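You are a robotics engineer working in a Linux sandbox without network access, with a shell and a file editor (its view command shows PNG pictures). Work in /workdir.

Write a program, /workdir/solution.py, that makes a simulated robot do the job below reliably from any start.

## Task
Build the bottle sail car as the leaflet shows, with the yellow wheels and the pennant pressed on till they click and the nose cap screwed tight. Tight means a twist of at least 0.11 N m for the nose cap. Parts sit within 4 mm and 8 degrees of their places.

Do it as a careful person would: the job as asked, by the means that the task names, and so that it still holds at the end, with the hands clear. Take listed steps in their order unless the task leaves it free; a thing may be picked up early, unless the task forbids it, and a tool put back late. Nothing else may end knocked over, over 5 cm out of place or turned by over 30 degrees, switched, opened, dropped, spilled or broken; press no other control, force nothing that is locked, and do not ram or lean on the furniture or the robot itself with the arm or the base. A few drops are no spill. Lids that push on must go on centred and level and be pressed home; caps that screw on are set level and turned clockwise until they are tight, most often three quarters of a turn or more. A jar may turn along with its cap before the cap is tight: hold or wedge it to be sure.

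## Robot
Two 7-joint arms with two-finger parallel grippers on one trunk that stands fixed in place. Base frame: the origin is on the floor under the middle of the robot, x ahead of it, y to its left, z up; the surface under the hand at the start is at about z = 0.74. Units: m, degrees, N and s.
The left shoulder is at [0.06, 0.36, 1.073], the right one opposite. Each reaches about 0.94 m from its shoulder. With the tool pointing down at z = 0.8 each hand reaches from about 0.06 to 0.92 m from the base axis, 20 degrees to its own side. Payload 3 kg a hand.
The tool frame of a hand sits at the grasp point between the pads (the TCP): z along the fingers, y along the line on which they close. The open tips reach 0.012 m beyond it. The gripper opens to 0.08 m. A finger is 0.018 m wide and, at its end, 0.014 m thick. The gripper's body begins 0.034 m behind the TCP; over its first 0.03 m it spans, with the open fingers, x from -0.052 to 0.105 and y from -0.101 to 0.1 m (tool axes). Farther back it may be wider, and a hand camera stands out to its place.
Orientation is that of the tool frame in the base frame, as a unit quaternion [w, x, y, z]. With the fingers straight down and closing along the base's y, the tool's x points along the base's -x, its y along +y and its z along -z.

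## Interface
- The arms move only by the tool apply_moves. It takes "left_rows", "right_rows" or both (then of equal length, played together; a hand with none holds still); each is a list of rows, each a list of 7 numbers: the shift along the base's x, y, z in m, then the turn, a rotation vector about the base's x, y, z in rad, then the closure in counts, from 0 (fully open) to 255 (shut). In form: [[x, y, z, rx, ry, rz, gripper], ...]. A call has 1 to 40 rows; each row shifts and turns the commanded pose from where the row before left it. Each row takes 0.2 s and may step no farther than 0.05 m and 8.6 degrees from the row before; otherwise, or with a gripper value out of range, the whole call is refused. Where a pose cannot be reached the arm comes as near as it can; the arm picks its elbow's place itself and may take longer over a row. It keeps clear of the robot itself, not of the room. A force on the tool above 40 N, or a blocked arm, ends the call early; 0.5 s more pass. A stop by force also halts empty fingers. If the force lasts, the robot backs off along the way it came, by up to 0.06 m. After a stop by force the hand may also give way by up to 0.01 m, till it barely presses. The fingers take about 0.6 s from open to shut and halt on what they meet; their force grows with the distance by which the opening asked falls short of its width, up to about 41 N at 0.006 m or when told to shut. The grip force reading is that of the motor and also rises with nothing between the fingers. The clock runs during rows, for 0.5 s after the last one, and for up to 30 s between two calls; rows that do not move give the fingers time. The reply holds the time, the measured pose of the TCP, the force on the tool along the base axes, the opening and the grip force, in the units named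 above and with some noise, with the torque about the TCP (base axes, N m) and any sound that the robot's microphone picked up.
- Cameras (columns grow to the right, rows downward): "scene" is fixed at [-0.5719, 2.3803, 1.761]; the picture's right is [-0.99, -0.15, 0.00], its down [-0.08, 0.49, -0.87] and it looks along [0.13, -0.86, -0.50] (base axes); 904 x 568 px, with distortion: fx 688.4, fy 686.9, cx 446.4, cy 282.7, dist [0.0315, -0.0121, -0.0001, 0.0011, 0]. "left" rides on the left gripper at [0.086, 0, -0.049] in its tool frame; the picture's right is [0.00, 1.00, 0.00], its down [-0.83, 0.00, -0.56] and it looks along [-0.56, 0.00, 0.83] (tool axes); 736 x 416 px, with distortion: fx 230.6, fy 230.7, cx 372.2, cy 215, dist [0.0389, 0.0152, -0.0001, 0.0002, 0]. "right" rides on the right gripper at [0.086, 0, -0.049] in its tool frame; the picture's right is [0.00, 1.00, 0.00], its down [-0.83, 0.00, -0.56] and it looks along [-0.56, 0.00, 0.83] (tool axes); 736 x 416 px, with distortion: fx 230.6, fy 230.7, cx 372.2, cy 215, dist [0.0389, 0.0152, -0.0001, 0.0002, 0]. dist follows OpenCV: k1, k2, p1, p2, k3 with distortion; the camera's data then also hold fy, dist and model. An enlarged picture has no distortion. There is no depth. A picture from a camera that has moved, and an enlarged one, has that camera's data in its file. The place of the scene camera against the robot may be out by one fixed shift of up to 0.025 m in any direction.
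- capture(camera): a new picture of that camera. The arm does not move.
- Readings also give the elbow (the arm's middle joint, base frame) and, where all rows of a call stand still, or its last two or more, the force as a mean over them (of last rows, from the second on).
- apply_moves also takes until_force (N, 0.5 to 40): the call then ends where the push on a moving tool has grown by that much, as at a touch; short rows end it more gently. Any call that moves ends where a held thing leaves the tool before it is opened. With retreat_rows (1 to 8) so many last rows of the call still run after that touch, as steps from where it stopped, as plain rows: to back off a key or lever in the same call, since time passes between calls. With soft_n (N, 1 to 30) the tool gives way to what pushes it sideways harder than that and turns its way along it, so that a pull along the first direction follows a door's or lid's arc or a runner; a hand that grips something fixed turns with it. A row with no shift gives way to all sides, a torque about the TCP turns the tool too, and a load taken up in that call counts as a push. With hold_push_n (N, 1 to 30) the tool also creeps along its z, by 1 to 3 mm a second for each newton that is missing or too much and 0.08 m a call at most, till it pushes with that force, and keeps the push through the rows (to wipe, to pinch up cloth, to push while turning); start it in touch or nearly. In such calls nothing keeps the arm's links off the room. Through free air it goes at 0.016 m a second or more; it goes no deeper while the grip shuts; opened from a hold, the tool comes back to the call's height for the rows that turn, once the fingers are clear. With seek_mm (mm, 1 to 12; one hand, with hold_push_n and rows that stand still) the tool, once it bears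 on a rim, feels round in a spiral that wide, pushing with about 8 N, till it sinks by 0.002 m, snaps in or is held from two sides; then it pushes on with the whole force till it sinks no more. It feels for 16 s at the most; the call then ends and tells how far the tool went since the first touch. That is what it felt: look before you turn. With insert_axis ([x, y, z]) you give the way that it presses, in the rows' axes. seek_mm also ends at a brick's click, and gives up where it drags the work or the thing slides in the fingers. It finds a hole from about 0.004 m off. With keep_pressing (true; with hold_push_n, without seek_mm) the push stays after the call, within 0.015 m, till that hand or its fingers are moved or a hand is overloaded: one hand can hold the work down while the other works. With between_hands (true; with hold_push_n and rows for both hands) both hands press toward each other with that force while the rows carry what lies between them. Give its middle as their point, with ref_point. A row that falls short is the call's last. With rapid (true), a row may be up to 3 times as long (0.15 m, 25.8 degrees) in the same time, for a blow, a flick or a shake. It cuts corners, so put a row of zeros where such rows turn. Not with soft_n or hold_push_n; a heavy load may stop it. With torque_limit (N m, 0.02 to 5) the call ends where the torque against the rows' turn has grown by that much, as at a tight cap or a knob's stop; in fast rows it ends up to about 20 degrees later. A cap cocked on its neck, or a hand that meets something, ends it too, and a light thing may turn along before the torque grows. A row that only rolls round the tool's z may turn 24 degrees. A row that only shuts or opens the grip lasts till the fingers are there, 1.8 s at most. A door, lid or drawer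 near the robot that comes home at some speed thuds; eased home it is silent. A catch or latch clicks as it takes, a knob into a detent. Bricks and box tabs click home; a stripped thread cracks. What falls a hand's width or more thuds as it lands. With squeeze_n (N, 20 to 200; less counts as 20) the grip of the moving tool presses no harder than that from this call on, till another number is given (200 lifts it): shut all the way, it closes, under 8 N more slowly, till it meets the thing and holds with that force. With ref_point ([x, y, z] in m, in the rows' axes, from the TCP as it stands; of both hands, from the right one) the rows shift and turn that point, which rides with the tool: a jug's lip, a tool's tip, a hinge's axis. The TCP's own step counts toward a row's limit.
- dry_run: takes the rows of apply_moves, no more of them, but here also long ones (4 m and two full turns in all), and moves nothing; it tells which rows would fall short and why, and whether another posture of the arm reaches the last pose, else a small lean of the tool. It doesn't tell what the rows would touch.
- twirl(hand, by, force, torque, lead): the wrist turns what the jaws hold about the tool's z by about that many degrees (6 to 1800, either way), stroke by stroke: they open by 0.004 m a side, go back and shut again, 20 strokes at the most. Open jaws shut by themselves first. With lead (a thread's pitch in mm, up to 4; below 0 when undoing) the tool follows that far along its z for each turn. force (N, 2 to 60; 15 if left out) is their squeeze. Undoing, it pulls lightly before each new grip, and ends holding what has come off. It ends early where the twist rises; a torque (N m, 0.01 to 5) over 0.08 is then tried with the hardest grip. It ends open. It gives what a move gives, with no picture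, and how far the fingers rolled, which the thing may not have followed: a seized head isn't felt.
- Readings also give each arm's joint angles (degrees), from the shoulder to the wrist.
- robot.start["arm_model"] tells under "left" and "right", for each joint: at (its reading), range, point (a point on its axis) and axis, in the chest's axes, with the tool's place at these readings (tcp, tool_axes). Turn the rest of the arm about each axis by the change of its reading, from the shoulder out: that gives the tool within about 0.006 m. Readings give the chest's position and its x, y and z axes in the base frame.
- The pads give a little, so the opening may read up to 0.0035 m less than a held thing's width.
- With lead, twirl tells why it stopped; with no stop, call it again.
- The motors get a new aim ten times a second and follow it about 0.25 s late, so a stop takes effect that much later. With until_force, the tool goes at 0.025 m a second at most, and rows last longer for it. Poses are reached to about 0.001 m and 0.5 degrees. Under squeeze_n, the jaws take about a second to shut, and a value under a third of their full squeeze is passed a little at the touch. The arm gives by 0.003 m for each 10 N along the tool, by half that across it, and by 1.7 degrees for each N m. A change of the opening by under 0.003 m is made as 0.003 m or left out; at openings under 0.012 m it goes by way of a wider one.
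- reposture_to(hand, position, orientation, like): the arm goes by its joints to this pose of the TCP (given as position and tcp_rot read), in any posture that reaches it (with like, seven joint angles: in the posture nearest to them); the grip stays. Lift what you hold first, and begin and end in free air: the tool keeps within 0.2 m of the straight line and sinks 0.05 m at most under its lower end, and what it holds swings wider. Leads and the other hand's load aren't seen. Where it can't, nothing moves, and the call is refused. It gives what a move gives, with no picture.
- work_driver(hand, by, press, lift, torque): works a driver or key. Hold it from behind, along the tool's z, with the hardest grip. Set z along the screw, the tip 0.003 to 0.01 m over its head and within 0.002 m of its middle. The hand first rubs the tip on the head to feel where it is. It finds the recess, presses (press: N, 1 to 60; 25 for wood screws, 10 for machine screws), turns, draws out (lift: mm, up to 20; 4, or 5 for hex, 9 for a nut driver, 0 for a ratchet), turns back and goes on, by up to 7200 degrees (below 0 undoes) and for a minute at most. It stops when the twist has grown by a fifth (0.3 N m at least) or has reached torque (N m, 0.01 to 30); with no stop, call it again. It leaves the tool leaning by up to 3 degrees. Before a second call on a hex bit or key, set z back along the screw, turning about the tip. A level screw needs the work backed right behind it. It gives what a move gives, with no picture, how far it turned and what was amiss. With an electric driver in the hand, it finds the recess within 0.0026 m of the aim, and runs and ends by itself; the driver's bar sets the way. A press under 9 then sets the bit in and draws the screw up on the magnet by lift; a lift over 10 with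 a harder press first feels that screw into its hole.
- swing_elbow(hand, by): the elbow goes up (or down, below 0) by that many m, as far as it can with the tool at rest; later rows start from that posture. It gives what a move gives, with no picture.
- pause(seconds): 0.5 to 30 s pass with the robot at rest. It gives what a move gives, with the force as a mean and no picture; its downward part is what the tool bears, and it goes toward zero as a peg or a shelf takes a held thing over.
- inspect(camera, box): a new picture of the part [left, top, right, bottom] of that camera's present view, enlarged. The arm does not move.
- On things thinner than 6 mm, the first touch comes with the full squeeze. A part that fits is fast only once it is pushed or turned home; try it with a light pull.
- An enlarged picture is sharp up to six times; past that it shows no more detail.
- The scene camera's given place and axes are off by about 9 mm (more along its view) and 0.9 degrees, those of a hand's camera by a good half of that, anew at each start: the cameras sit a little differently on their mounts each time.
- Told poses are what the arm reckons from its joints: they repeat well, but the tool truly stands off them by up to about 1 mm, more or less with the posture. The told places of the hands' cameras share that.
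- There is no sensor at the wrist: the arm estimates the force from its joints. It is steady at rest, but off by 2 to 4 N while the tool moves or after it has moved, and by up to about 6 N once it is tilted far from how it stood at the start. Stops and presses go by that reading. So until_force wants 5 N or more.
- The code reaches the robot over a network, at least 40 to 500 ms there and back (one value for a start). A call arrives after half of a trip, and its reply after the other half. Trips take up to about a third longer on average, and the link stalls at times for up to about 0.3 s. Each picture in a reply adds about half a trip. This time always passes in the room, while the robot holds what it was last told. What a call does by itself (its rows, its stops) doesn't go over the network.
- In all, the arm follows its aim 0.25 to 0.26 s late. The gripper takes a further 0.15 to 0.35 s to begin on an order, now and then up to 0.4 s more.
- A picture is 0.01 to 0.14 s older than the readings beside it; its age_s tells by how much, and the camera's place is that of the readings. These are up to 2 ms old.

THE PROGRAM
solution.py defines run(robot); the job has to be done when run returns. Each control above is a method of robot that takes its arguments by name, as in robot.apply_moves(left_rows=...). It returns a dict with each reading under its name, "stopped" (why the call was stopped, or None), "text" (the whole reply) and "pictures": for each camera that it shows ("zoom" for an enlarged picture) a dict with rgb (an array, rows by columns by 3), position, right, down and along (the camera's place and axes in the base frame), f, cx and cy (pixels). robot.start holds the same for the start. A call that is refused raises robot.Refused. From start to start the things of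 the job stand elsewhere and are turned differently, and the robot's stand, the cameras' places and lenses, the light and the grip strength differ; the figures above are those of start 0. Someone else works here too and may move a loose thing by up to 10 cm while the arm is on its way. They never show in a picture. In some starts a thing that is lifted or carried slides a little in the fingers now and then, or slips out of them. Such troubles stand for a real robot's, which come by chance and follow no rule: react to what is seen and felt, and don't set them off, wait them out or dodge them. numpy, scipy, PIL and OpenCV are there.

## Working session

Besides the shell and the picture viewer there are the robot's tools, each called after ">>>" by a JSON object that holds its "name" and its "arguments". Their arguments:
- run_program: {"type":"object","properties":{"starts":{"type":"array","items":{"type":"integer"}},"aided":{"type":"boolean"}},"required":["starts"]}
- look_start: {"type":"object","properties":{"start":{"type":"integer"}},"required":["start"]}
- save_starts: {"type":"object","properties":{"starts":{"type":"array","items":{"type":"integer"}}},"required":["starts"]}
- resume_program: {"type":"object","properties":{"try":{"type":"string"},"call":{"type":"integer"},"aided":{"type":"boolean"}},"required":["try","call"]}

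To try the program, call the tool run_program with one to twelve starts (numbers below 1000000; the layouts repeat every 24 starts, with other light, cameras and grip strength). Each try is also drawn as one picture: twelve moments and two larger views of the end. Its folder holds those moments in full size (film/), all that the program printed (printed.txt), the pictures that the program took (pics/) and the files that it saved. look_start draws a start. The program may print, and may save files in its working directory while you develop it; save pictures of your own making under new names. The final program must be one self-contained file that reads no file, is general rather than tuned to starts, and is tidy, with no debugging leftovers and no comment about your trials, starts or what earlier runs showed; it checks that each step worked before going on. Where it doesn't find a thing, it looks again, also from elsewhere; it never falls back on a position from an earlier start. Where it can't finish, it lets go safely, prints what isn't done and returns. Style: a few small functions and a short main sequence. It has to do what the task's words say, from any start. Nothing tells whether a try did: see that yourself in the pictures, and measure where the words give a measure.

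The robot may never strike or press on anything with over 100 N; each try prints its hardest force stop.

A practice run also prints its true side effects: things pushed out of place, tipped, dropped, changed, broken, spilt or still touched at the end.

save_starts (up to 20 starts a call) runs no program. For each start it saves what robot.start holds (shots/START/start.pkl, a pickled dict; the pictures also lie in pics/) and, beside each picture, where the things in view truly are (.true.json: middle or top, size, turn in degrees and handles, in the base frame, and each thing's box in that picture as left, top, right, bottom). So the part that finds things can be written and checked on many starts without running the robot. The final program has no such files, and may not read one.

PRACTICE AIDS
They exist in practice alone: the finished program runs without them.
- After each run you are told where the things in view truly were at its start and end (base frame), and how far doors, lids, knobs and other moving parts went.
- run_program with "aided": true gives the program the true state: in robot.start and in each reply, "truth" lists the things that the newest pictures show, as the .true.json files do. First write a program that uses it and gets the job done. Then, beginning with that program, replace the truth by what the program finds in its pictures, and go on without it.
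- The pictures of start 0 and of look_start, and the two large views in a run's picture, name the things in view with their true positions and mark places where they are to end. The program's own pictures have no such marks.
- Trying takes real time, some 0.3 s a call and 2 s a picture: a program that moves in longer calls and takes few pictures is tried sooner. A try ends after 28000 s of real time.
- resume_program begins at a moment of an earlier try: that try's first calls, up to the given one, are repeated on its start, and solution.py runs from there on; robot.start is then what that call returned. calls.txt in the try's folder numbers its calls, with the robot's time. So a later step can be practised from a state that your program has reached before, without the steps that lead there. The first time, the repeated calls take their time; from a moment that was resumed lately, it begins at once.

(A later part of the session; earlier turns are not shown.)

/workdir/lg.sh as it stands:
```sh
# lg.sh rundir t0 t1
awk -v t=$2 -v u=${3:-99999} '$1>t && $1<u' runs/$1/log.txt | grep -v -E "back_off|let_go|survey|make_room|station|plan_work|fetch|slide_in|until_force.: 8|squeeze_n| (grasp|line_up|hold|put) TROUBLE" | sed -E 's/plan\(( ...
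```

View /tmp/m.png

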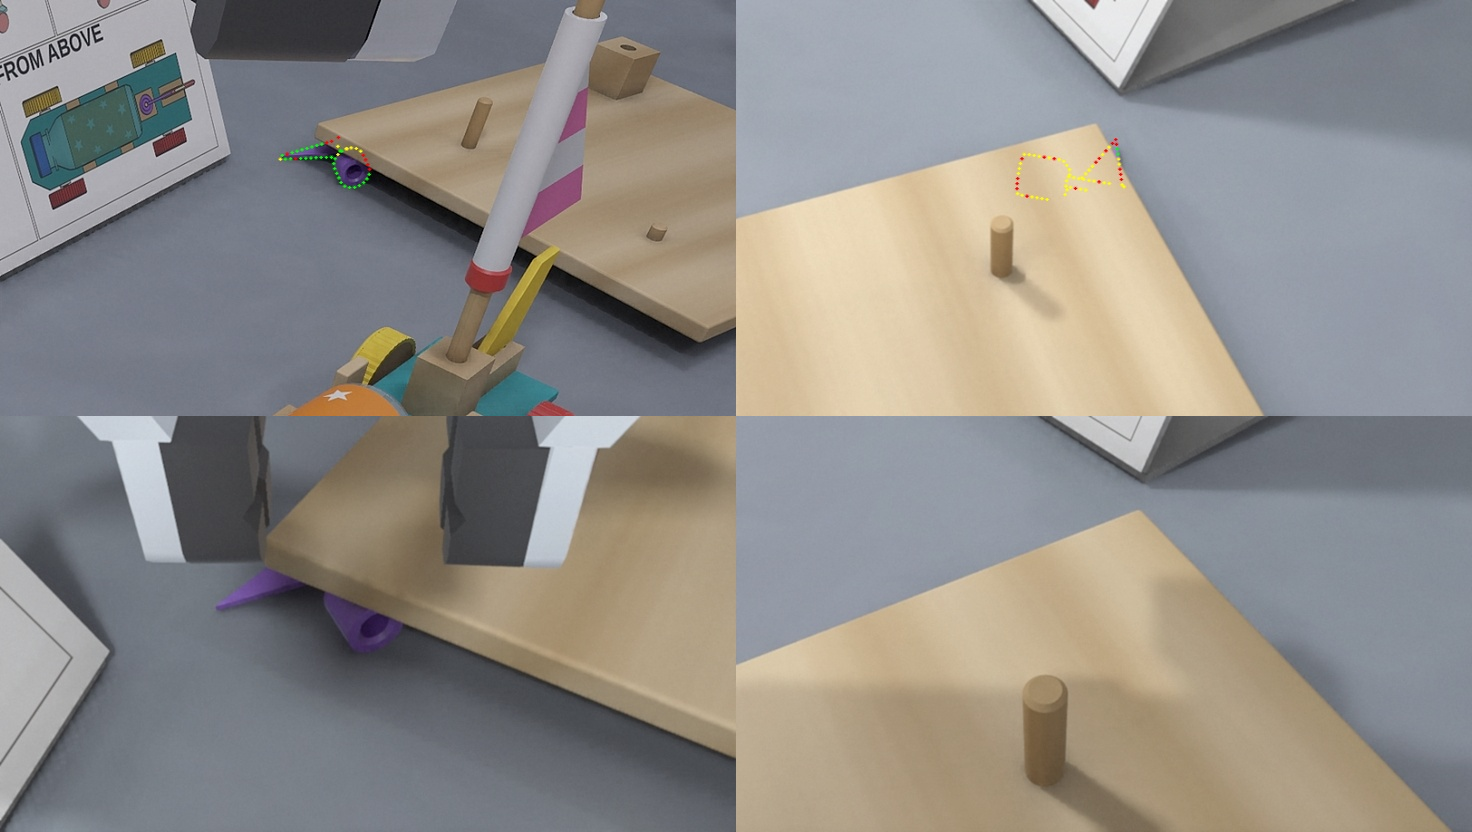

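```bash
cd /workdir; python mont.py /tmp/m.png 2 0 runs/035_start214/fit139.jpg runs/035_start214/fit140.jpg 2>&1 | tail -2; grep -n -E "^ *(12[3-6][0-9]\.|105[0-9]\.)" runs/035_start214/log.txt | cut -c1-230 | head -40; awk '$2>1244 && $2<1262' runs/035_start214/postures.txt | awk '{print $1,$2,$13,$17,$21,"F",$22,$23,$24,"M",$25,$26,$27}'; cat src/b_parts.py
```

```text
345:1051.1 SLIP/REFUSED 0731] | chest axes: [[1.0, -0.0001, 0.0001], [0.0001, 1.0, 0.0], [-0.0001, 0.0, 1.0]] | heard: thud | stopped in row 30 (right hand): the held thing left the tool; the commanded pose is now the measured one
346:1051.1 line_up TROUBLE something slipped out of the right hand
347:1051.1 TROUBLE something slipped out of the right hand
348:1051.1 recover 
349:1051.1 let_go right
350:1053.9 survey 
351:1058.6   fit#112 (0.1s) mast 0.01/129 d=[-0.  -0.   0.1 -1.1 -0.4  0. ]
352:1058.6   fit#113 (0.1s) mast 0.01/131 d=[-0.6  0.5 -0.1  0.5 -0.2 -0. ]
353:1058.6   recognise#114 red [776. 721. 780.] -> None 0.5s
354:1058.6   recognise#115 red [709. 698. 780.] -> None 2.8s
355:1058.6   recognise#116 red [694. 734. 780.] -> None 0.4s
356:1058.6   recognise#117 red [716. 731. 780.] -> None 3.7s
357:1058.6   recognise#118 red [ 689. -123.  780.] -> ('mast', [744.0, -93.0, 748.0], [-1.0, -0.0, -0.02], -167, '') 2.2s
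358:1058.6 fetch  mast 
359:1058.6 grasp plan(right c=2.16 w=7.6 at [748. -93. 756.] z[-0.2 -0.  -1. ] x[ 1.   0.  -0.2] -> [687. -58. 862.] z[-0.5  0.9 -0.2] x[-0.1  0.2  1. ]) mast
411:1230.0      r 6 {'until_force': 7.0} [669.7 -11.8 936. ] w6.8 F [-0.8 -2.5  7. ] M [-0.18, -0.16, -0.52]  
412:1230.0   fit#138 (0.9s) mast 0.91/239 d=[-0.1 -0.5 -0.1 -0.  -0.1  0.8] chassis 0.81/370 d=[ 0.2 -0.1 -0.1  0.3 -0.1  0.1]
413:1230.0 stands 0.8396145338326324 0.10735279241439799
414:1230.0 let_go right 10
415:1233.8 SAVED sail t=1233.80
416:1233.8 survey 
417:1244.6 fetch  sail 
418:1244.6 grasp plan(right c=0.00 w=13 at [ 746. -276.  830.] z[ 0.  0. -1.] x[-0.3 -0.9 -0. ] -> [666.  -4. 918.] z[-0.  0. -1.] x[-0.1 -1.  -0. ]) sail
419:1252.6   fit#139 (0.6s) sail 0.78/196 d=[ 1.  -0.7 -1.7  0.2  0.  -0. ]
420:1256.1      r 6 {'until_force': 8} [ 746.4 -277.2  828.3] w30.7 F [-0.6 -3.2  0.9] M [0.18, -0.07, -0.03]  
421:1257.6      r 1 {'squeeze_n': 200} [ 746.4 -277.3  828.3] w11.5 F [-0.3 -3.4  0.6] M [0.24, -0.07, -0.1]  
422:1259.3   fit#140 (0.8s) sail 0.70/139 d=[ 8.4 22.9 -1.5 10.7 -3.9 -1.5]
423:1259.3 line_up plan(right c=0.25 w=12 at [ 746. -277.  870.] z[ 0.  0. -1.] x[-0.4 -0.9 -0. ] -> [665. -12. 924.] z[-0.  -0.2 -1. ] x[-0.1 -1.   0.2]) sail 
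right 1244.6 439.9 -380.1 1079.6 F -0.8 -1.4 0.2 M -0.02 -0.29 -0.07
right 1247.7 439.9 -380.0 1079.6 F -0.8 -1.7 0.2 M 0.01 -0.27 -0.04
right 1252.6 745.3 -277.7 875.4 F 0.2 -1.9 -0.7 M 0.03 -0.13 -0.11
right 1254.3 746.5 -277.1 848.5 F 0.0 -2.0 0.3 M 0.04 -0.11 -0.09
right 1256.1 746.4 -277.2 828.3 F -0.6 -3.2 0.9 M 0.18 -0.07 -0.03
right 1257.6 746.4 -277.3 828.3 F -0.3 -3.4 0.6 M 0.24 -0.07 -0.1
right 1259.3 746.4 -277.3 869.5 F -0.4 -3.2 -2.9 M 0.3 -0.16 -0.28


# ---------------------------------------------------------------- parts

TABLE = 740.0
UPRIGHT = turn(x=90)


class Kind:
    """What is known of a part in advance, in its own frame.

    shape    its solids; colour is the one it is looked for by
    stops    the directions that may point up when it is set down
    falls    those that may point up besides when it has fallen
    pinches  where it can be gripped: middle, direction of closing, width, cost
    stand    the direction that points up in its holder on a parts board
    holder   the solids of that holder
    spins    whether it is round about its z
    """

    def __init__(self, name, colour, shape, stops, falls=(), pinches=(), stand=None, holder=None, spins=False):
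        self.name, self.colour, self.shape = name, colour, shape
        self.stops, self.falls = stops, list(falls)
        self.pinches, self.stand, self.spins = pinches, stand, spins
        self.holder = holder and Kind(name + " holder", None, holder, [])
        self.corners = np.vstack([solid.corners for solid in shape])
        self.spot = np.vstack([solid.corners for solid in shape if solid.colour == colour]).mean(axis=0)
        self.middle = (self.corners.min(axis=0) + self.corners.max(axis=0)) / 2
        self.radius = np.linalg.norm(self.corners - self.middle, axis=1).max()
        self.skin = np.vstack([solid.skin(max(2.5, self.radius / 22)) for solid in shape])
        spans = np.c_[self.corners.min(axis=0), self.corners.max(axis=0)]
        self.envelope = rod(1.08 * spans[0, 1], *spans[2], sides=8) if spins else box(*spans)


def chassis_shape():
    deck = [(x, side * y) for x, y in ((-100, 15.8), (-84, 27.8), (99.8, 27.8)) for side in (-1, 1)]
    shape = [slab(deck, (5.2, 10), "teal"),
             box((38, 60), (-11, 11), (10, 36.1), "wood"), rod(4, 36.1, 36.2, "dark", shift(49)),
             box((68, 99), (-8, 8), (10, 22.1), "wood"), box((73.3, 93.7), (-2.2, 2.2), (22.1, 22.2), "dark")]
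    for x, side in itertools.product((-34, 14), (-1, 1)):
        shape.append(box((x - 7.8, x + 7.8), (22.7 * side, 27.7 * side), (10, 35.8), "wood"))
    return shape + [rod(6.2, -30, 30, "bright", shift(x) @ UPRIGHT, 16) for x in (-66, 66)]


def sail_shape():
    stripes = [slab([(6.4, z), (69 - 0.72 * z, z), (55.3 - 0.72 * z, z + 19), (6.4, z + 19)], (-1, 1), colour, UPRIGHT)
               for z, colour in ((4, "pink"), (23, "white"), (42, "pink"), (61, "white"))]
    return stripes + [rod(6.6, 0, 92, "white"), rod(4.3, 92, 92.1, "dark")]


def lid(radius, height, colour, filling="wood", wall=1.5):
    """A bottle cap, with the edge of its top, and its underside."""
    return [lathe([(radius, 0), (radius, height - 1), (radius - 1, height)], colour),
            rod(radius - 1, height, height + 0.1, "crease"), rod(radius - wall, -0.1, 0, filling)]


POCKET = [box((15, 21), (-19, 19), (-6, 18))]
CHASSIS = Kind("chassis", "teal", chassis_shape(), [Z], [Y, -Y, -Z],
               [((49, 0, 27), X, 22, 0), ((49, 0, 27), Y, 22, 0.1), ((-34, 0, 27), Y, 56, 0.2),
                ((14, 0, 27), Y, 56, 0.2), ((-10, 25, 28), X, 64, 0.4), ((-10, -25, 28), X, 64, 0.4),
                ((-10, 0, 7), Y, 56, 1)])
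AXLE = Kind("axle", "red", lid(21, 12, "red") + [lathe([(3, 0), (3, -71), (1.8, -72)], "wood", sides=16)],
            [(-1, 0, 0.26), -Z], [], [((0, 0, 6), Y, 42, 0), ((0, 0, -25), Y, 6, 1), ((0, 0, -55), Y, 6, 1.5)],
            stand=-X, holder=POCKET + [box((-2, 21), (-13, 13), (-59, -51))], spins=True)
WHEEL = Kind("yellow wheel", "yellow", lid(21, 12, "yellow") + [rod(3.6, -0.2, 0, "dark")],
             [Z, -Z, -X], [], [((0, 0, 6), Y, 42, 0)], stand=-X, holder=POCKET, spins=True)
BOTTLE = Kind("bottle", "orange",
              [rod(21.6, 8, 87.5, "orange"), lathe([(18, 0), (21.3, 4), (21.7, 8)], "white"),
               lathe([(22, 87.5), (20.8, 93), (12.5, 106)], "white"),
               rod(16.5, 106, 108, "bright"), rod(12.7, 108, 125, "bright")],
              [Z, -X], [],
              [((0, 0, 120), Y, 26, 0), ((0, 0, 47), Y, 44, 0.1), ((0, 0, 20), Y, 44, 1), ((0, 0, 75), Y, 44, 1)],
              spins=True)
CAP = Kind("cap", "blue", lid(16.2, 13, "blue", "dark", 3),
           [Z, -X], [-Z], [((0, 0, 7), Y, 32, 0), ((0, 0, 11), Y, 32, 0.1)], spins=True)
FIN = Kind("fin", "yellow",
           [slab([(-13.3, 0), (16, 0), (30.3, 38), (14.7, 38)], (-1.5, 1.5), "yellow", UPRIGHT),
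            box((-9.8, 9.8), (-1.5, 1.5), (-12, 0), "yellow")],
           [Y, -Y], [], [((17, 0, 26), Y, 3, 0), ((0, 0, -11), X, 20, 0.5), ((11, 0, 19), (0.88, 0, -0.47), 25, 1)],
           stand=Z, holder=[box((-17.5, 17.5), (-9, 9), (-12, 0)), box((-126, -112), (-10, 6), (-12, -3))])
MAST = Kind("mast", "red", [rod(3.8, 0, 60, "wood", sides=16), rod(7.3, 59, 66.5, "red"),
                            lathe([(3.8, 65.5), (3.8, 174), (3, 175)], "wood", sides=16)],
            [(-1, 0, 0.03)], [(-1, 0, -0.06)],
            [((0, 0, 160), Y, 7.6, 0), ((0, 0, 90), Y, 7.6, 0.1), ((0, 0, 125), Y, 7.6, 0.3), ((0, 0, 35), Y, 7.6, 1)],
            stand=Z, holder=[rod(17, 0, 26, sides=8)], spins=True)
SAIL = Kind("sail", "pink", sail_shape(), [(-0.09, 1, 0), (-0.09, -1, 0)], [],
            [((0, 0, 80), Y, 13, 0), ((0, 0, 90.6), X, 13, 0.1), ((0, 0, 45), Y, 13, 1)],
            stand=Z, holder=[rod(4, 0, 26, sides=8)])
PENNANT = Kind("pennant", "purple",
               [lathe([(8, 0), (8, 15), (5, 18)], "purple"), rod(2, 18, 40, "wood", sides=16),
                slab([(2.3, 23.2), (34, 31.3), (2.3, 39.2)], (-1, 1), "purple", UPRIGHT)],
               [(-0.2, 1, 0), (-0.2, -1, 0), Z], [X],
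               [((0, 0, 8), turn(z=angle)[:3, 0], 16, 0) for angle in (-70, -40, -12, 12, 40, 70, 90)]
               + [((0, 0, 20), Z, 40, 2)])
BOARD = Kind("parts board", "wood", [box((-125, 125), (-120, 120), (0, 9), "wood")], [Z])
BOARD.skin = BOARD.skin[(np.abs(BOARD.skin[:, :2]) > (124, 119)).any(axis=1)]  # its top counts as floor
LEAFLET = Kind("leaflet", "paper",
               [slab([(-10, 0), (10, 0), (146, 272), (126, 272)], (-222, 222), "paper", UPRIGHT)], [Z])
KIT = [BOARD, BOARD, CHASSIS, BOTTLE, SAIL, AXLE, AXLE, MAST, FIN, WHEEL, WHEEL, CAP, PENNANT]


def pointing(place, towards, tilt, camera_over=True):
    """A tool pose that leans out of the vertical towards a heading."""
    return shift(*place) @ turn(z=towards) @ turn(y=-tilt) @ DOWN @ turn(z=180 * camera_over)


# A seat is where a part belongs: its pose on a base part, and how far it slides to get there. The tool that
# brings it and the one that holds the base are given in the chassis' frame: x aft, y to the yellow side, z up.
Seat = collections.namedtuple("Seat", "kind base pose stroke side tool hold", defaults=(None, None, None))
BY_POSTS = pointing((-10, 30, 33), -90, 48)
TIPPED = shift(0, -30.5, -21) @ turn(x=-14) @ shift(0, 30.5, 21)  # how the car rests on its red wheels alone
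SEATS = {
    **{f"{end} axle": Seat(AXLE, "chassis", shift(x, -30.5, -0.4) @ turn(x=90), 72,
                           "left", pointing((x, -42, 5), 90, 35), BY_POSTS)
       for end, x in (("front", -66), ("rear", 66))},
    **{f"{end} wheel": Seat(WHEEL, f"{end} axle", shift(z=-62) @ turn(x=180), 10,
                            "right", pointing((x, 44, 8), -90, 55), pointing((x, -44, 8), 90, 55))
       for end, x in (("rear", 66), ("front", -66))},
    "bottle": Seat(BOTTLE, "chassis", shift(37, 0, 32) @ turn(y=-90), 26),
    "cap": Seat(CAP, "bottle", shift(z=115.3), 10,
                "left", pointing((-94, 0, 35), 0, 70), pointing((-9, 0, 35), 180, 25, False)),
    "fin": Seat(FIN, "chassis", shift(83.5, 0, 22), 12),
    "mast": Seat(MAST, "chassis", shift(49, 0, 10), 26),
    "sail": Seat(SAIL, "mast", shift(z=66.5), 108.5),
    "pennant": Seat(PENNANT, "mast", shift(z=162), 13)}
AXLES, WHEELS = list(SEATS)[:2], list(SEATS)[2:4]


class Thing:
    """A part in the room. It may ride on a carrier: a hand or another part."""

    def __init__(self, kind, pose):
        self.kind, self.carrier, self.offset = kind, None, pose
        self.vague, self.shunned = False, []

    @property
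    def pose(self):
        return self.offset if self.carrier is None else self.carrier.pose @ self.offset

    @pose.setter
    def pose(self, pose):
        self.offset = pose if self.carrier is None else inv(self.carrier.pose) @ pose

    @property
    def middle(self):
        return moved(self.pose, self.kind.middle)

    @property
    def corners(self):
        return moved(self.pose, self.kind.corners)

    def ride(self, carrier):
        pose = self.pose
        self.carrier = carrier
        self.pose = pose

    def rides(self, carrier):
        return self.carrier is carrier or isinstance(self.carrier, Thing) and self.carrier.rides(carrier)

    @property
    def skin(self):
        return moved(self.pose, self.kind.skin)

    def bodies(self):
        return [(solid, self.pose) for solid in self.kind.shape]
```

View /tmp/m.png

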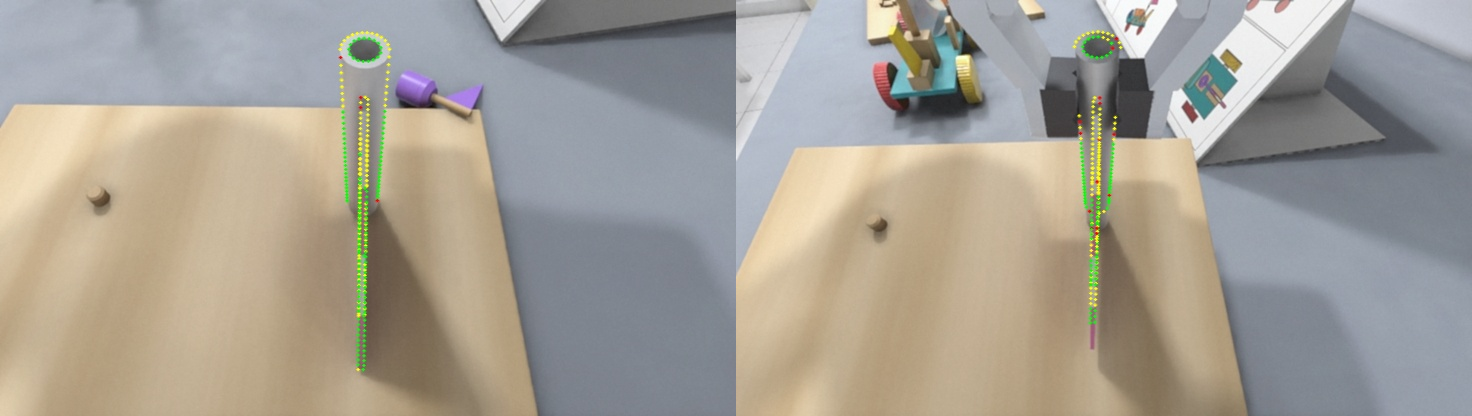

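```bash
cd /workdir; for d in runs/02[5-9]_* runs/03*_*; do [ -f $d/log.txt ] && awk -v d=$(basename $d) '/grasp plan.*\) (sail|mast)$/ {k=$NF; n=0; z=$0; sub(/.*at \[/,"",z); sub(/x\[.*/,"",z)} k && /fit#/ {n++; if(n==2){s=$0; sub(/.*s\) /,"",s); print d,z,s; k=""}}' $d/log.txt; done | sed -E 's/ +/ /g' | grep -E "(sail|mast)" | cut -c1-140 | grep -E " 8[2-9][0-9]\.\]| 9[0-9][0-9]\.\]" | head -70
```

```text
026_start125 809. -300. 909.] z[ 0. -0. -1.] mast 1.00/17 d=[-0.1 -0. -2.1 -0.3 -0.8 0. ]
026_start125 799. -154. 829.] z[-0. 0. -1.] sail 0.75/83 d=[ 0.9 0.2 -0. 0.2 -0. 0.9]
026_start126 793. -349. 908.] z[ 0. -0. -1.] mast 0.89/19 d=[0.4 1.2 0.9 0.7 0.2 0.1]
026_start126 778. -202. 830.] z[-0. 0. -1.] sail 0.67/83 d=[-0.1 0.5 0.3 -0. 0.1 -0.2]
026_start128 745. -260. 909.] z[ 0. -0. -1.] mast 1.00/18 d=[-0.3 -0.3 -0.4 0. -0.1 0.1]
026_start128 705. -119. 829.] z[-0. 0. -1.] sail 0.61/90 d=[0.2 0.2 0.4 0.5 0.3 1. ]
027_start125 809. -300. 909.] z[ 0. -0. -1.] mast 1.00/18 d=[-1.1 0.9 -0.7 0.4 0.8 -0.1]
027_start125 799. -154. 829.] z[-0. 0. -1.] sail 0.78/82 d=[ 0.5 0.5 0.6 0.2 -0. 1. ]
028_start125 809. -300. 909.] z[ 0. -0. -1.] mast 0.95/19 d=[ 0.3 0.2 -0. -0.1 -0.3 -0.3]
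028_start125 799. -154. 829.] z[-0. 0. -1.] sail 0.69/83 d=[ 0.5 0.4 -0. 0.2 -0.1 0.2]
028_start125 780. -112. 829.] z[ 0. 0.1 -1. ] sail 0.65/85 d=[ 1.5 0.7 0.2 0.7 -0.5 -1. ]
028_start125 736. -9. 904.] z[ 0. -0. -1.] chassis 0.91/149 d=[ 0.6 -0.4 -0.1 0.2 0.2 0.3] bottle 0.78/89 d=[-0.6 1.3 -1.3 -0.6 -0. -0.9] ca
028_start125 739. -12. 905.] z[-0. 0. -1.] chassis 0.92/148 d=[ 0.5 -0.2 -0.1 0.2 0.5 0.5] bottle 0.84/89 d=[ 0.9 -0.4 -0.4 0.2 0.5 0.3] cap
028_start128 745. -260. 909.] z[-0.3 0.1 -0.9] mast 0.94/18 d=[-1.2 0.7 -0.5 0.5 0.8 0.1]
028_start128 705. -119. 829.] z[-0.1 0.4 -0.9] sail 0.69/100 d=[ 0.2 0.5 0. 0.3 -0.1 -0.5]
031_start158 780. -275. 908.] z[-0.1 0.1 -1. ] mast 0.94/18 d=[-0.4 -0.1 -0.1 -0.1 0.3 -0.1]
031_start158 782. -129. 830.] z[ 0. 0.2 -1. ] sail 0.43/23 d=[-2.5 -4.1 2.4 -6.1 -4.2 20.7]
031_start158 785. -127. 829.] z[ 0. 0.2 -1. ] sail 0.43/23 d=[-2.5 -3.9 2.4 -6.2 -4.2 20.7]
031_start158 785. -128. 830.] z[ 0. 0.2 -1. ] sail 0.43/23 d=[-2.5 -3.9 2.6 -6. -4.1 20.7]
031_start158 784. -128. 830.] z[ 0. 0.2 -1. ] sail 0.43/23 d=[-2.5 -3.7 2.3 -6.8 -4.8 20.6]
031_start158 785. -128. 830.] z[ 0. 0.4 -0.9] sail 0.11/63 d=[-1.7 -1.8 0. -0.3 0.3 -2.4]
031_start158 785. -127. 830.] z[ 0. 0.4 -0.9] sail 0.14/57 d=[-3.1 -3.2 -0.2 -0.5 0.4 -2.4]
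031_start158 785. -127. 830.] z[ 0. 0.4 -0.9] sail 0.14/64 d=[-1.6 -1.7 -0. -0.3 0.3 -2.3]
031_start159 769. -293. 908.] z[-0.2 0. -1. ] mast 0.94/18 d=[-1. 0.3 0.3 0.1 1.1 0.3]
032_start160 748. -236. 908.] z[-0.3 0.2 -0.9] mast 0.94/18 d=[-0.4 1.4 -0.2 0.4 0.5 0. ]
032_start160 665. -114. 829.] z[-0.2 0.3 -0.9] sail 0.78/89 d=[ 1.3 0.4 -1.6 -0.1 -0.4 2. ]
032_start161 760. -345. 908.] z[-0.2 0. -1. ] mast 0.89/18 d=[-0.5 0.9 0.2 0.2 0.4 0.2]
032_start161 725. -202. 829.] z[-0. 0. -1.] sail 0.68/82 d=[-0.9 -0.1 -1.4 0. 0.3 0.7]
033_start163 840. -304. 909.] z[ 0.1 0.1 -1. ] mast 0.86/150 d=[ 0.6 -0. -0.3 0.3 -0.3 -0. ]
033_start163 811. -160. 829.] z[-0. 0.2 -1. ] sail 0.66/87 d=[-0.9 -0.2 -2.5 0.1 0.7 0.7]
033_start171 835. -332. 909.] z[ 0.1 0.1 -1. ] mast 0.82/137 d=[ 0.8 1.1 -1.1 0.4 -0.2 0. ]
033_start171 810. -187. 830.] z[-0. 0. -1.] sail 0.65/91 d=[ 1.2 -0. -1.1 -0.7 -0.5 2.7]
033_start171 761. -57. 918.] z[-0. 0. -1.] sail 0.67/86 d=[ 0.3 0.1 0.1 -0.1 0.2 0.1]
033_start171 767. -55. 917.] z[-0.1 -0.7 -0.7] chassis 0.82/122 d=[ 0.3 2.4 -0.1 0.2 -0.1 2.9] bottle 0.72/69 d=[ 2.1 2.2 -0.2 0.1 -0.1 2.9]
033_start182 783. -276. 908.] z[-0.1 0.1 -1. ] mast 0.89/18 d=[-1.1 0.8 0.2 0.3 0.9 0.2]
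033_start182 786. -129. 831.] z[ 0. 0.2 -1. ] sail 0.32/22 d=[-2. -2.1 -3.9 -2.1 -3.8 4.3]
033_start182 784. -131. 830.] z[ 0. 0.2 -1. ] sail 0.73/85 d=[-0.3 -0.4 -0.5 -0.4 -0.1 -0.6]
034_start188 731. -342. 908.] z[-0.2 0.1 -1. ] mast 0.89/18 d=[-0.7 0.3 0.1 0.5 0.9 0.3]
034_start188 724. -195. 829.] z[ 0. 0.2 -1. ] sail 0.78/145 d=[-0.5 -0.9 -1.6 -0.5 0.3 -0.1]
034_start189 820. -314. 908.] z[ 0. 0.2 -1. ] mast 0.94/18 d=[ 0.2 0.4 -0.2 0.1 0. -0.2]
034_start189 811. -167. 830.] z[ 0. 0.2 -1. ] sail 0.75/146 d=[-0.9 -0.5 -3.9 -0.7 0.2 -1.1]
034_start191 725. -374. 909.] z[-0.1 0. -1. ] mast 0.94/18 d=[-0.4 0.3 0.6 0.3 0.5 0.3]
034_start191 709. -228. 830.] z[-0. 0.2 -1. ] sail 0.95/150 d=[-0. -1.7 -3.5 -1.8 0. -7.4]
034_start191 669. 15. 917.] z[-0.3 -0.7 -0.7] chassis 0.86/109 d=[-2. 0.5 -0.4 -0.1 -0.2 3. ] bottle 0.87/131 d=[-0.3 0. -0.5 -0. -0.2 2.9] 
035_start214 710. -419. 907.] z[ 0. -0. -1.] mast 1.00/18 d=[ 0.3 -0.6 0.7 -0. 0.1 0.1]
035_start214 746. -276. 830.] z[ 0. 0. -1.] sail 0.70/139 d=[ 8.4 22.9 -1.5 10.7 -3.9 -1.5]
```

```bash
cd /workdir; cat src/d_arms.py | sed -n 60,262p; cat src/f_measuring.py
```

```text
        return list(postures) if misses.max() < 0.005 and room.min() > 3.5 else []

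    def solve(self, goals, spare=7):
        """Easy postures for tool poses, and the strain of each: infinite where a joint has too little to spare."""
        goals = np.reshape(goals, (-1, 4, 4))
        postures = np.tile(self.EASY, (len(goals), 1))
        own = self.forward(postures[:1])[0][0, :3, :3].T @ goals[:, :3, :3]
        sense = np.sign(self.axes[6] @ self.tool[:3, 2])
        postures[:, 6] += sense * np.degrees(np.arctan2(own[:, 1, 0] - own[:, 0, 1], own[:, 0, 0] + own[:, 1, 1]))
        for iteration in range(18):
            postures, misses = self.improve(postures, goals, iteration < 12)
        postures[:, 6] = (postures[:, 6] - self.EASY[6] + 180) % 360 + self.EASY[6] - 180
        room = np.minimum(postures - self.low, self.high - postures)
        strain = (np.clip(1 - room / 40, 0, 1) ** 2).sum(axis=1) + 0.3 * (postures[:, 4] / 90) ** 2
        strain += np.clip(1 - np.abs(postures[:, 5]) / 20, 0, 1)  # a straight wrist turns unpredictably
        reached = (misses < 0.005) & (room > spare).all(axis=1)
        return postures, np.where(reached, strain, np.inf)


LENS = shift(86, 0, -49) @ turn(y=-34.2) @ turn(z=90)
UNTRUED, TRUED = np.array([[6, 6, 12, 0.7, 0.7, 0.7], [2, 2, 2, 0.25, 0.25, 0.25]])  # how far a camera may be off
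SAG = 14  # how far an elbow may sink before it is raised again; left alone it strays out sideways
HAND_BODY = [box((-22, 22), (-104, 104), (-107, -33)), box((-56, -20), (-21, 21), (-82, -40)),
             box((20, 110), (-16, 16), (-84, -43)), rod(52, -260, -107, sides=8)]


@functools.lru_cache(None)
def fingers(width):
    """The fingers' solids at an opening, in the tool frame."""
    tip, shank = ((0, 12), (13, 12), (0, -8), (15, -8)), ((1, -8), (15, -8), (10, -34), (27, -34))
    return [Solid([(x, side * (width / 2 + y), z) for x in (-9, 9) for y, z in profile])
            for profile in (tip, shank) for side in (-1, 1)]


class Hand:
    """One arm with its gripper and its camera."""

    def __init__(self, cell, side):
        self.cell, self.side, self.outward = cell, side, 1 if side == "left" else -1
        chest = shift(*1000 * np.array(cell.reply["chest position"]))
        self.arm = Kinematics(cell.robot.start["arm_model"][side], chest)
        self.closure, self.gripping, self.span, self.way_back, self.shunned = 0, False, 0, None, []
        self.gains, self.mount, self.play = np.ones(3), np.eye(4), UNTRUED
        self.read()

    def read(self):
        reply, side = self.cell.reply, self.side
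        self.pose = shift(*1000 * np.array(reply[side + "_position"]))
        self.pose[:3, :3] = Rotation.from_quat(np.roll(reply[side + "_tcp_rot"], -1)).as_matrix()
        self.posture = np.array(reply[side + "_joint angles"])
        self.width = 1000 * reply[side + "_width"]
        self.force, self.torque = np.array(reply[side + "_ft_force"]), np.array(reply[side + "_torque"])

    @property
    def other(self):
        return next(hand for hand in self.cell.hands if hand is not self)

    @property
    def load(self):
        return [thing for thing in self.cell.things if thing.rides(self)]

    @property
    def held(self):
        return next((thing for thing in self.cell.things if thing.carrier is self), None)

    @property
    def eye(self):
        return place_of(self.pose @ LENS)

    def sees(self, point):
        x, y, z = moved(inv(self.pose @ LENS), point)
        return abs(x) < 1.45 * z and abs(y) < 0.82 * z

    def rows(self, poses):
        poses = [self.pose] + list(poses)
        return [[*map(float, step_between(a, b) * np.repeat([1e-3, np.pi / 180], 3)), self.closure]
                for a, b in zip(poses, poses[1:])]

    def can_follow(self, poses):
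        """Asks the robot whether the arm would get through some poses."""
        rows = self.rows(poses[::-int(np.ceil(len(poses) / 40))][::-1])
        return "fall short" not in self.cell.ask("dry_run", **{self.side + "_rows": rows})["text"]

    def follow(self, poses, **options):
        """Moves through poses, one to a row. Returns why it was stopped, if it was."""
        rows = self.rows(poses)
        for first in range(0, len(rows), 40):
            self.cell.call("apply_moves", **{self.side + "_rows": rows[first:first + 40]}, **options)
            if self.cell.reply["stopped"]:
                return self.cell.reply["stopped"]
        return None

    def go(self, goal, length=20.0, angle=5.0, **options):
        return self.follow(line(self.pose, goal, length, angle), **options)

    def sag(self, posture, tool):
        """How much lower the elbow is in a posture than in the easy one for that tool pose."""
        return self.arm.elbow(self.arm.solve(tool)[0][0])[2] - self.arm.elbow(posture)[2]

    def raise_elbow(self):
        if (sag := self.sag(self.posture, self.pose)) > SAG / 2:
            self.cell.call("swing_elbow", hand=self.side, by=float(sag) / 1000)

    def set_jaws(self, width, **options):
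        self.closure, self.gripping = int(np.clip(round(255 * (1 - width / 80)), 0, 255)), False
        self.follow([self.pose], **options)

    def pinch(self, kind, width):
        """Shuts the jaws, gently on parts that would squash. Tells whether they met something of about that width."""
        self.set_jaws(11.6 * (kind is SAIL), squeeze_n=20 if kind is BOTTLE else 200)
        self.gripping, self.span = True, self.width
        return 0.55 * width < self.width + 1 < width + 4

    def view(self, points=None, margin=12):
        """A picture of all that the camera sees, or an enlarged one of some points with a margin round them."""
        size = np.array([736, 416])
        window = np.r_[0, 0, size]
        if points is not None:
            local = moved(inv(self.pose @ LENS @ self.mount), np.atleast_2d(points))
            local = np.vstack([local + margin * step for step in (X, -X, Y, -Y)])
            flat = local[:, :2] / local[:, 2:].clip(min=10)
            pixels = (230 * flat * (1 + 0.04 * (flat ** 2).sum(axis=1, keepdims=True)) + size / 2).clip(0, size)
            half = size / 2 * max(1 / 6, *np.ptp(pixels, axis=0) / size)
            middle = ((pixels.min(axis=0) + pixels.max(axis=0)) / 2).clip(half, size - half)
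            window = np.r_[middle - half, middle + half]
        picture = self.cell.ask("inspect", camera=self.side, box=[int(round(n)) for n in window])["pictures"]["zoom"]
        blockers = [(solid, hand.pose) for hand in self.cell.hands for solid in fingers(round(hand.width))]
        return View(picture, self.mount, self.gains, blockers + [(solid, self.other.pose) for solid in HAND_BODY])


class Cell:
    """The robot and the things that it knows of."""

    def __init__(self, robot):
        self.robot, self.reply = robot, robot.start
        self.parts = [Thing(kind, np.eye(4)) for kind in KIT]
        self.things, self.lost, self.built = [], list(self.parts), {"chassis": self.parts[KIT.index(CHASSIS)]}
        self.table, self.table_half = np.eye(4), 2000.0
        self.clicks, self.alarms, self.shunned = 0, 0, []
        self.hands = self.left, self.right = Hand(self, "left"), Hand(self, "right")

    def ask(self, control, **arguments):
        try:
            return getattr(self.robot, control)(**arguments)
        except self.robot.Refused as refusal:
            raise Trouble(f"the robot refused {control}: {refusal}") from refusal

    def call(self, control, **arguments):
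        """Makes a move and takes in the readings, the sounds and any slip."""
        self.reply = self.ask(control, **arguments)
        self.clicks += any(sound in (self.reply.get("heard") or "") for sound in ("snap", "click"))
        for hand in self.hands:
            hand.read()
        stop = self.reply["stopped"] or ""
        for hand in self.hands:
            if hand.held and "left the tool" in stop and f"{hand.side} hand" in stop:
                self.lose(hand.held)
                raise Trouble(f"something slipped out of the {hand.side} hand")

    @property
    def car(self):
        return self.built["chassis"]

    @property
    def free_hands(self):
        return [hand for hand in self.hands if not hand.held]

    @property
    def next_seat(self):
        return next((seat for name, seat in SEATS.items() if name not in self.built), None)

    def seat_pose(self, seat):
        return self.built[seat.base].pose @ seat.pose

    def group(self, thing):
        """A thing and all that rides on it."""
        return [thing] + [other for other in self.parts if other.rides(thing)]

    def lose(self, thing):
        thing.ride(None)
        for rider in self.group(thing)[1:]:
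            rider.vague = True
        self.things = [other for other in self.things if other not in self.group(thing)]
        self.lost.append(thing)

    def note(self, thing):
        self.lost.remove(thing)
        self.things += [each for each in self.group(thing) if each not in self.things]

    def all(self, kind):
        return [thing for thing in self.things if thing.kind is kind]

    def floor(self, points, margin=2):
        """The height of the table or the parts board under points; the boards count a margin wider."""
        heights = np.full(np.shape(points)[:-1], TABLE)
        for board in self.all(BOARD):
            heights[(np.abs(moved(inv(board.pose), points)[..., :2]) - margin < (125, 120)).all(axis=-1)] = TABLE + 9
        return heights

    def inset(self, points):
        """How far points lie within the table's near edge, and within its ends."""
        local = moved(inv(self.table), points)
        return local[..., 0], self.table_half - np.abs(local[..., 1])


# ---------------------------------------------------------------- measuring

FLAT, RESTING, LEANING = np.array([[10, 10, 0.03, 0.02, 0.02, 10], [8, 8, 1, 0.7, 0.7, 10], [8, 8, 5, 10, 10, 10]])
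GRIPPED, SLID = np.array([[4, 1, 4, 2, 6, 2], [10, 1, 10, 6, 25, 6]])
PLAY = {AXLE: [0.25, 0.25, 3, 0.3, 0.3, 0], BOTTLE: [0.5, 0.5, 2, 0.5, 0.5, 0], MAST: [0.2, 0.2, 0.5, 1, 1, 0],
        CAP: [0.4, 0.4, 3, 1, 1, 0], SAIL: [0.5, 0.5, 1, 0.5, 0.5, 10], PENNANT: [0.3, 0.3, 1, 0.5, 0.5, 10]}


def family(thing):
    """A thing and the parts that it rides on."""
    return [thing] + (family(thing.carrier) if isinstance(thing.carrier, Thing) else [])


def doubt(thing):
    """A frame, and how far a thing may be off along and about its axes: as a rule, and at the worst."""
    if thing.carrier is None:
        return shift(*thing.middle), RESTING, LEANING
    if isinstance(thing.carrier, Hand):
        return thing.carrier.pose, GRIPPED, SLID
    play = np.array(PLAY.get(thing.kind, [0.3, 0.3, 1, 0.5, 0.5, 1]))
    return thing.pose, play, 4 * play


def measure(hands, things, points=None):
    """Fits things to a new picture from each of the hands.

    The first one has to be found, and the rest together or one of them well; less will do after repeated alarms.
    """
    cell, first, before = hands[0].cell, things[0], things[0].pose
    views = [hand.view(first.corners if points is None else points) for hand in hands]
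    _, hits = fit({thing: doubt(thing)[:2] for thing in things}, views, cell.things, (2, 5, 12), views[1:],
                  hands[-1].play, doubt(first)[2])
    if not first.carrier and not holder_of(cell, first):
        first.vague |= max(misfit(first, before) / (5, 8)) > 1 and share_of(hits[0]) < 0.85
    rest = next((each for each in hits[1:] if share_of(each) > 0.75), np.concatenate([[]] + hits[1:]))
    for thing, found in zip(things, (hits[0], rest)):
        needed = 0.38 / max(1, cell.alarms) * len(found) - (12 if isinstance(thing.carrier, Hand) else 5)
        if found.sum() < max(needed, 6 * (thing is first and not first.carrier)):
            thing.vague, cell.alarms = True, cell.alarms + 1
            raise Trouble(f"the {thing.kind.name} is not where it was")


def calibrate(hand, distances, elevations):
    """Finds how the camera sits on the hand, from several views of the chassis."""
    cell, car, views = hand.cell, hand.cell.car, []
    for distance in distances:
        eyes = [place_of(view.camera) for view in views]
        if take_vantage(hand, car.middle, distance, avoid=eyes, elevations=elevations, targets=[car]):
            views.append(hand.view(car.corners, 10 + 2 * hand.play[2]))
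            car.pose = settled(cell, car, swung(car.pose, Z, Z))
            fit({car: (shift(*car.middle), FLAT)}, views, cell.things, (4, 12, 30), views, UNTRUED)
            if not shows(views[-1], car, cell.things, 0.45):
                raise Trouble("the chassis is not where it was")
    if len(views) < len(distances) - 1:
        raise Trouble(f"the {hand.side} camera finds no view of the chassis")
    hand.mount, hand.play = inv(views[0].told) @ views[0].camera, TRUED
    park(hand)


def misfit(thing, pose):
    """How far a thing is from a pose: distance and angle, leaving aside any spin that doesn't show."""
    return gap_between(thing.pose, spun_like(thing.kind, pose, thing.pose))


def spun_like(kind, pose, model):
    """A pose that is as good as the given one and turned as nearly as can be like the model."""
    if not kind.spins:
        return pose
    turned = swung(model, Z, pose[:3, 2])
    return shift(*place_of(pose) - place_of(turned)) @ turned


def tool_for(thing, pose, near):
    """The tool's pose, near a given one, that brings a held thing into a pose."""
    return spun_like(thing.kind, pose, near @ thing.offset) @ inv(thing.offset)


def way_out(cell, seat):
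    return Z if seat.kind is BOTTLE else cell.seat_pose(seat)[:3, 2]


def standing(cell, part, seat):
    """How far a part is out of its seat, and how far its tip is off the seat's line."""
    home, way = cell.seat_pose(seat), way_out(cell, seat)
    tip = (0, 0, part.kind.corners[:, 2].min())
    away = moved(part.pose, tip) - moved(home, tip)
    return away @ way, np.linalg.norm(np.cross(away, way))
```

```bash
cd /workdir; nproc; ls -d runs/* | sed -E 's/_.*//' | sort | uniq -c | tail -14 | tr '\n' ' '; echo; for d in runs/03[1-5]_*; do echo $d $(stat -c %y $d/calls.txt | cut -c12-19) $(tail -1 $d/calls.txt | cut -c1-40) pics $(ls $d/pics 2>/dev/null| wc -l); done; ./lg.sh 035_start206 0 9999 | grep -n -E "SLIP|bottle" | head -30
```

```text
2
      3 runs/022       1 runs/023       3 runs/024       3 runs/025       3 runs/026       3 runs/027       3 runs/028       1 runs/029       3 runs/030       3 runs/031       3 runs/032       3 runs/033       4 runs/034       4 runs/035 
runs/031_start157 00:00:00 947 1910.1 s apply_moves pics 668
runs/031_start158 00:00:00 995 2000.4 s apply_moves pics 698
runs/031_start159 00:00:00 876 2005.8 s inspect pics 598
runs/032_start160 00:00:00 799 2000.9 s inspect pics 546
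runs/032_start161 00:00:00 789 2005.2 s apply_moves pics 588
runs/032_start162 00:00:00 837 1775.3 s apply_moves pics 628
runs/033_start163 00:00:00 843 1711.1 s apply_moves pics 572
runs/033_start171 00:00:00 917 2078.6 s apply_moves pics 594
runs/033_start182 00:00:00 942 2088.7 s apply_moves pics 624
runs/034_start188 00:00:00 1075 2252.3 s apply_moves pics 802
runs/034_start189 00:00:00 863 1813.5 s apply_moves pics 572
runs/034_start190 00:00:00 936 1829.0 s apply_moves pics 710
runs/034_start191 00:00:00 970 1800.2 s apply_moves pics 658
runs/035_start163 00:00:00 1264 1866.5 s inspect pics 1420
runs/035_start171 00:00:00 1163 1953.5 s inspect pics 1260
runs/035_start206 00:00:00 1024 1518.6 s apply_moves pics 904
runs/035_start214 00:00:00 1225 2269.0 s apply_moves pics 1038
18: 105.0 recognise#15 orange [602. 145. 780.] -> ('bottle', [607.0, 141.0, 802.0], [0.0, 0.0, 1.0], 1, '') 1.5s
48: 237.1 -> [pose[660. 100. 761.] h180 [bottle]]
49: 237.1 grasp plan(left w26 [607. 141. 863.] z[ 0. 0. -1.]) bottle
50: 248.7 fit#36 bottle 0.87/77 d=[-0.8 -0.3 0.6 -0.1 0.2 -1.4]
51: 255.8 fit#37 bottle 0.94/68 d=[ 2.1 1.6 -6.8 0.6 -0.5 1. ]
52: 255.8 put plan(left w26 [607. 141. 906.] z[-0. 0. -1.]) bottle
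53: 267.9 fit#38 bottle 0.85/74 d=[ 0.5 0.2 -0.2 0.1 -0.1 -0.1]
55: 273.3 fit#39 bottle 0.82/279 d=[-0.9 -2.8 0.5 0. 0.3 0.5]
118: 533.8 SLIP/REFUSED st position: [-0.0, -0.0, 1.073] | chest axes: [[1.0, 0.0, 0.0], [0.0, 1.0, 0.0], [0.0, 0.0, 1.0]] | stopped in row 8 (right hand): the held thing lef
227:1006.9 SAVED bottle t=1006.90
236:1040.9 grasp plan(left w44 [666. 624. 789.] z[-0.5 0.8 -0.3]) bottle
237:1049.6 fit#108 bottle 0.70/67 d=[ 0.7 0.5 0.2 -0. 0. -0.5]
238:1056.7 fit#109 bottle 0.00/0 d=[0. 0. 0. 0. 0. 0.]
239:1056.7 line_up plan(left w44 [666. 624. 789.] z[-0.5 0.8 -0.3]) bottle 
240:1064.2 SLIP/REFUSED n: [-0.0001, -0.0, 1.073] | chest axes: [[1.0, 0.0, 0.0001], [0.0, 1.0, 0.0], [-0.0001, 0.0, 1.0]] | stopped in row 27 (left hand): the held thing lef
245:1072.1 fit#110 bottle 0.09/204 d=[-0.4 2. -1.2 2.2 -0.6 -0.5]
246:1072.1 fit#111 bottle 0.01/118 d=[-1.2 -2.2 0.5 0.6 -0.2 0.3]
247:1081.6 fit#112 bottle 0.09/203 d=[-1. 0.2 -1.2 0.9 -0.2 -1.2]
248:1081.6 fit#113 bottle 0.00/139 d=[-0.1 0.3 -0.2 -0.3 0.1 0.4]
249:1090.5 fit#114 bottle 0.05/216 d=[ 1.4 -0.3 0.6 -0.9 0.2 -0. ]
250:1090.5 fit#115 bottle 0.06/214 d=[-1.2 -2.5 0.2 1.8 -0.5 0.4]
251:1100.6 fit#116 bottle 0.10/191 d=[-2.3 -1.6 -0.1 -3.1 0.8 0.6]
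252:1100.6 fit#117 bottle 0.01/101 d=[-0.3 -2.3 0.4 0.1 -0. 0.1]
253:1109.4 fit#118 bottle 0.03/174 d=[ 0.3 0.8 0.4 -0.4 0.1 0.3]
254:1109.4 fit#119 bottle 0.01/85 d=[ 0.3 2.5 0.4 -0.4 0.1 0.1]
255:1109.4 TROUBLE out of sight: bottle
257:1119.8 fit#120 bottle 0.10/209 d=[-1.1 2.9 -0.3 2.3 -0.6 -0.3]
258:1119.8 fit#121 bottle 0.00/92 d=[-1.2 -2.8 0.4 2.8 -0.8 0.6]
259:1129.3 fit#122 bottle 0.09/208 d=[-1.4 0.5 -0.8 1.2 -0.3 -0.7]
260:1129.3 fit#123 bottle 0.00/139 d=[ 0.6 0.6 -0.2 -0.4 0.1 0.4]
```

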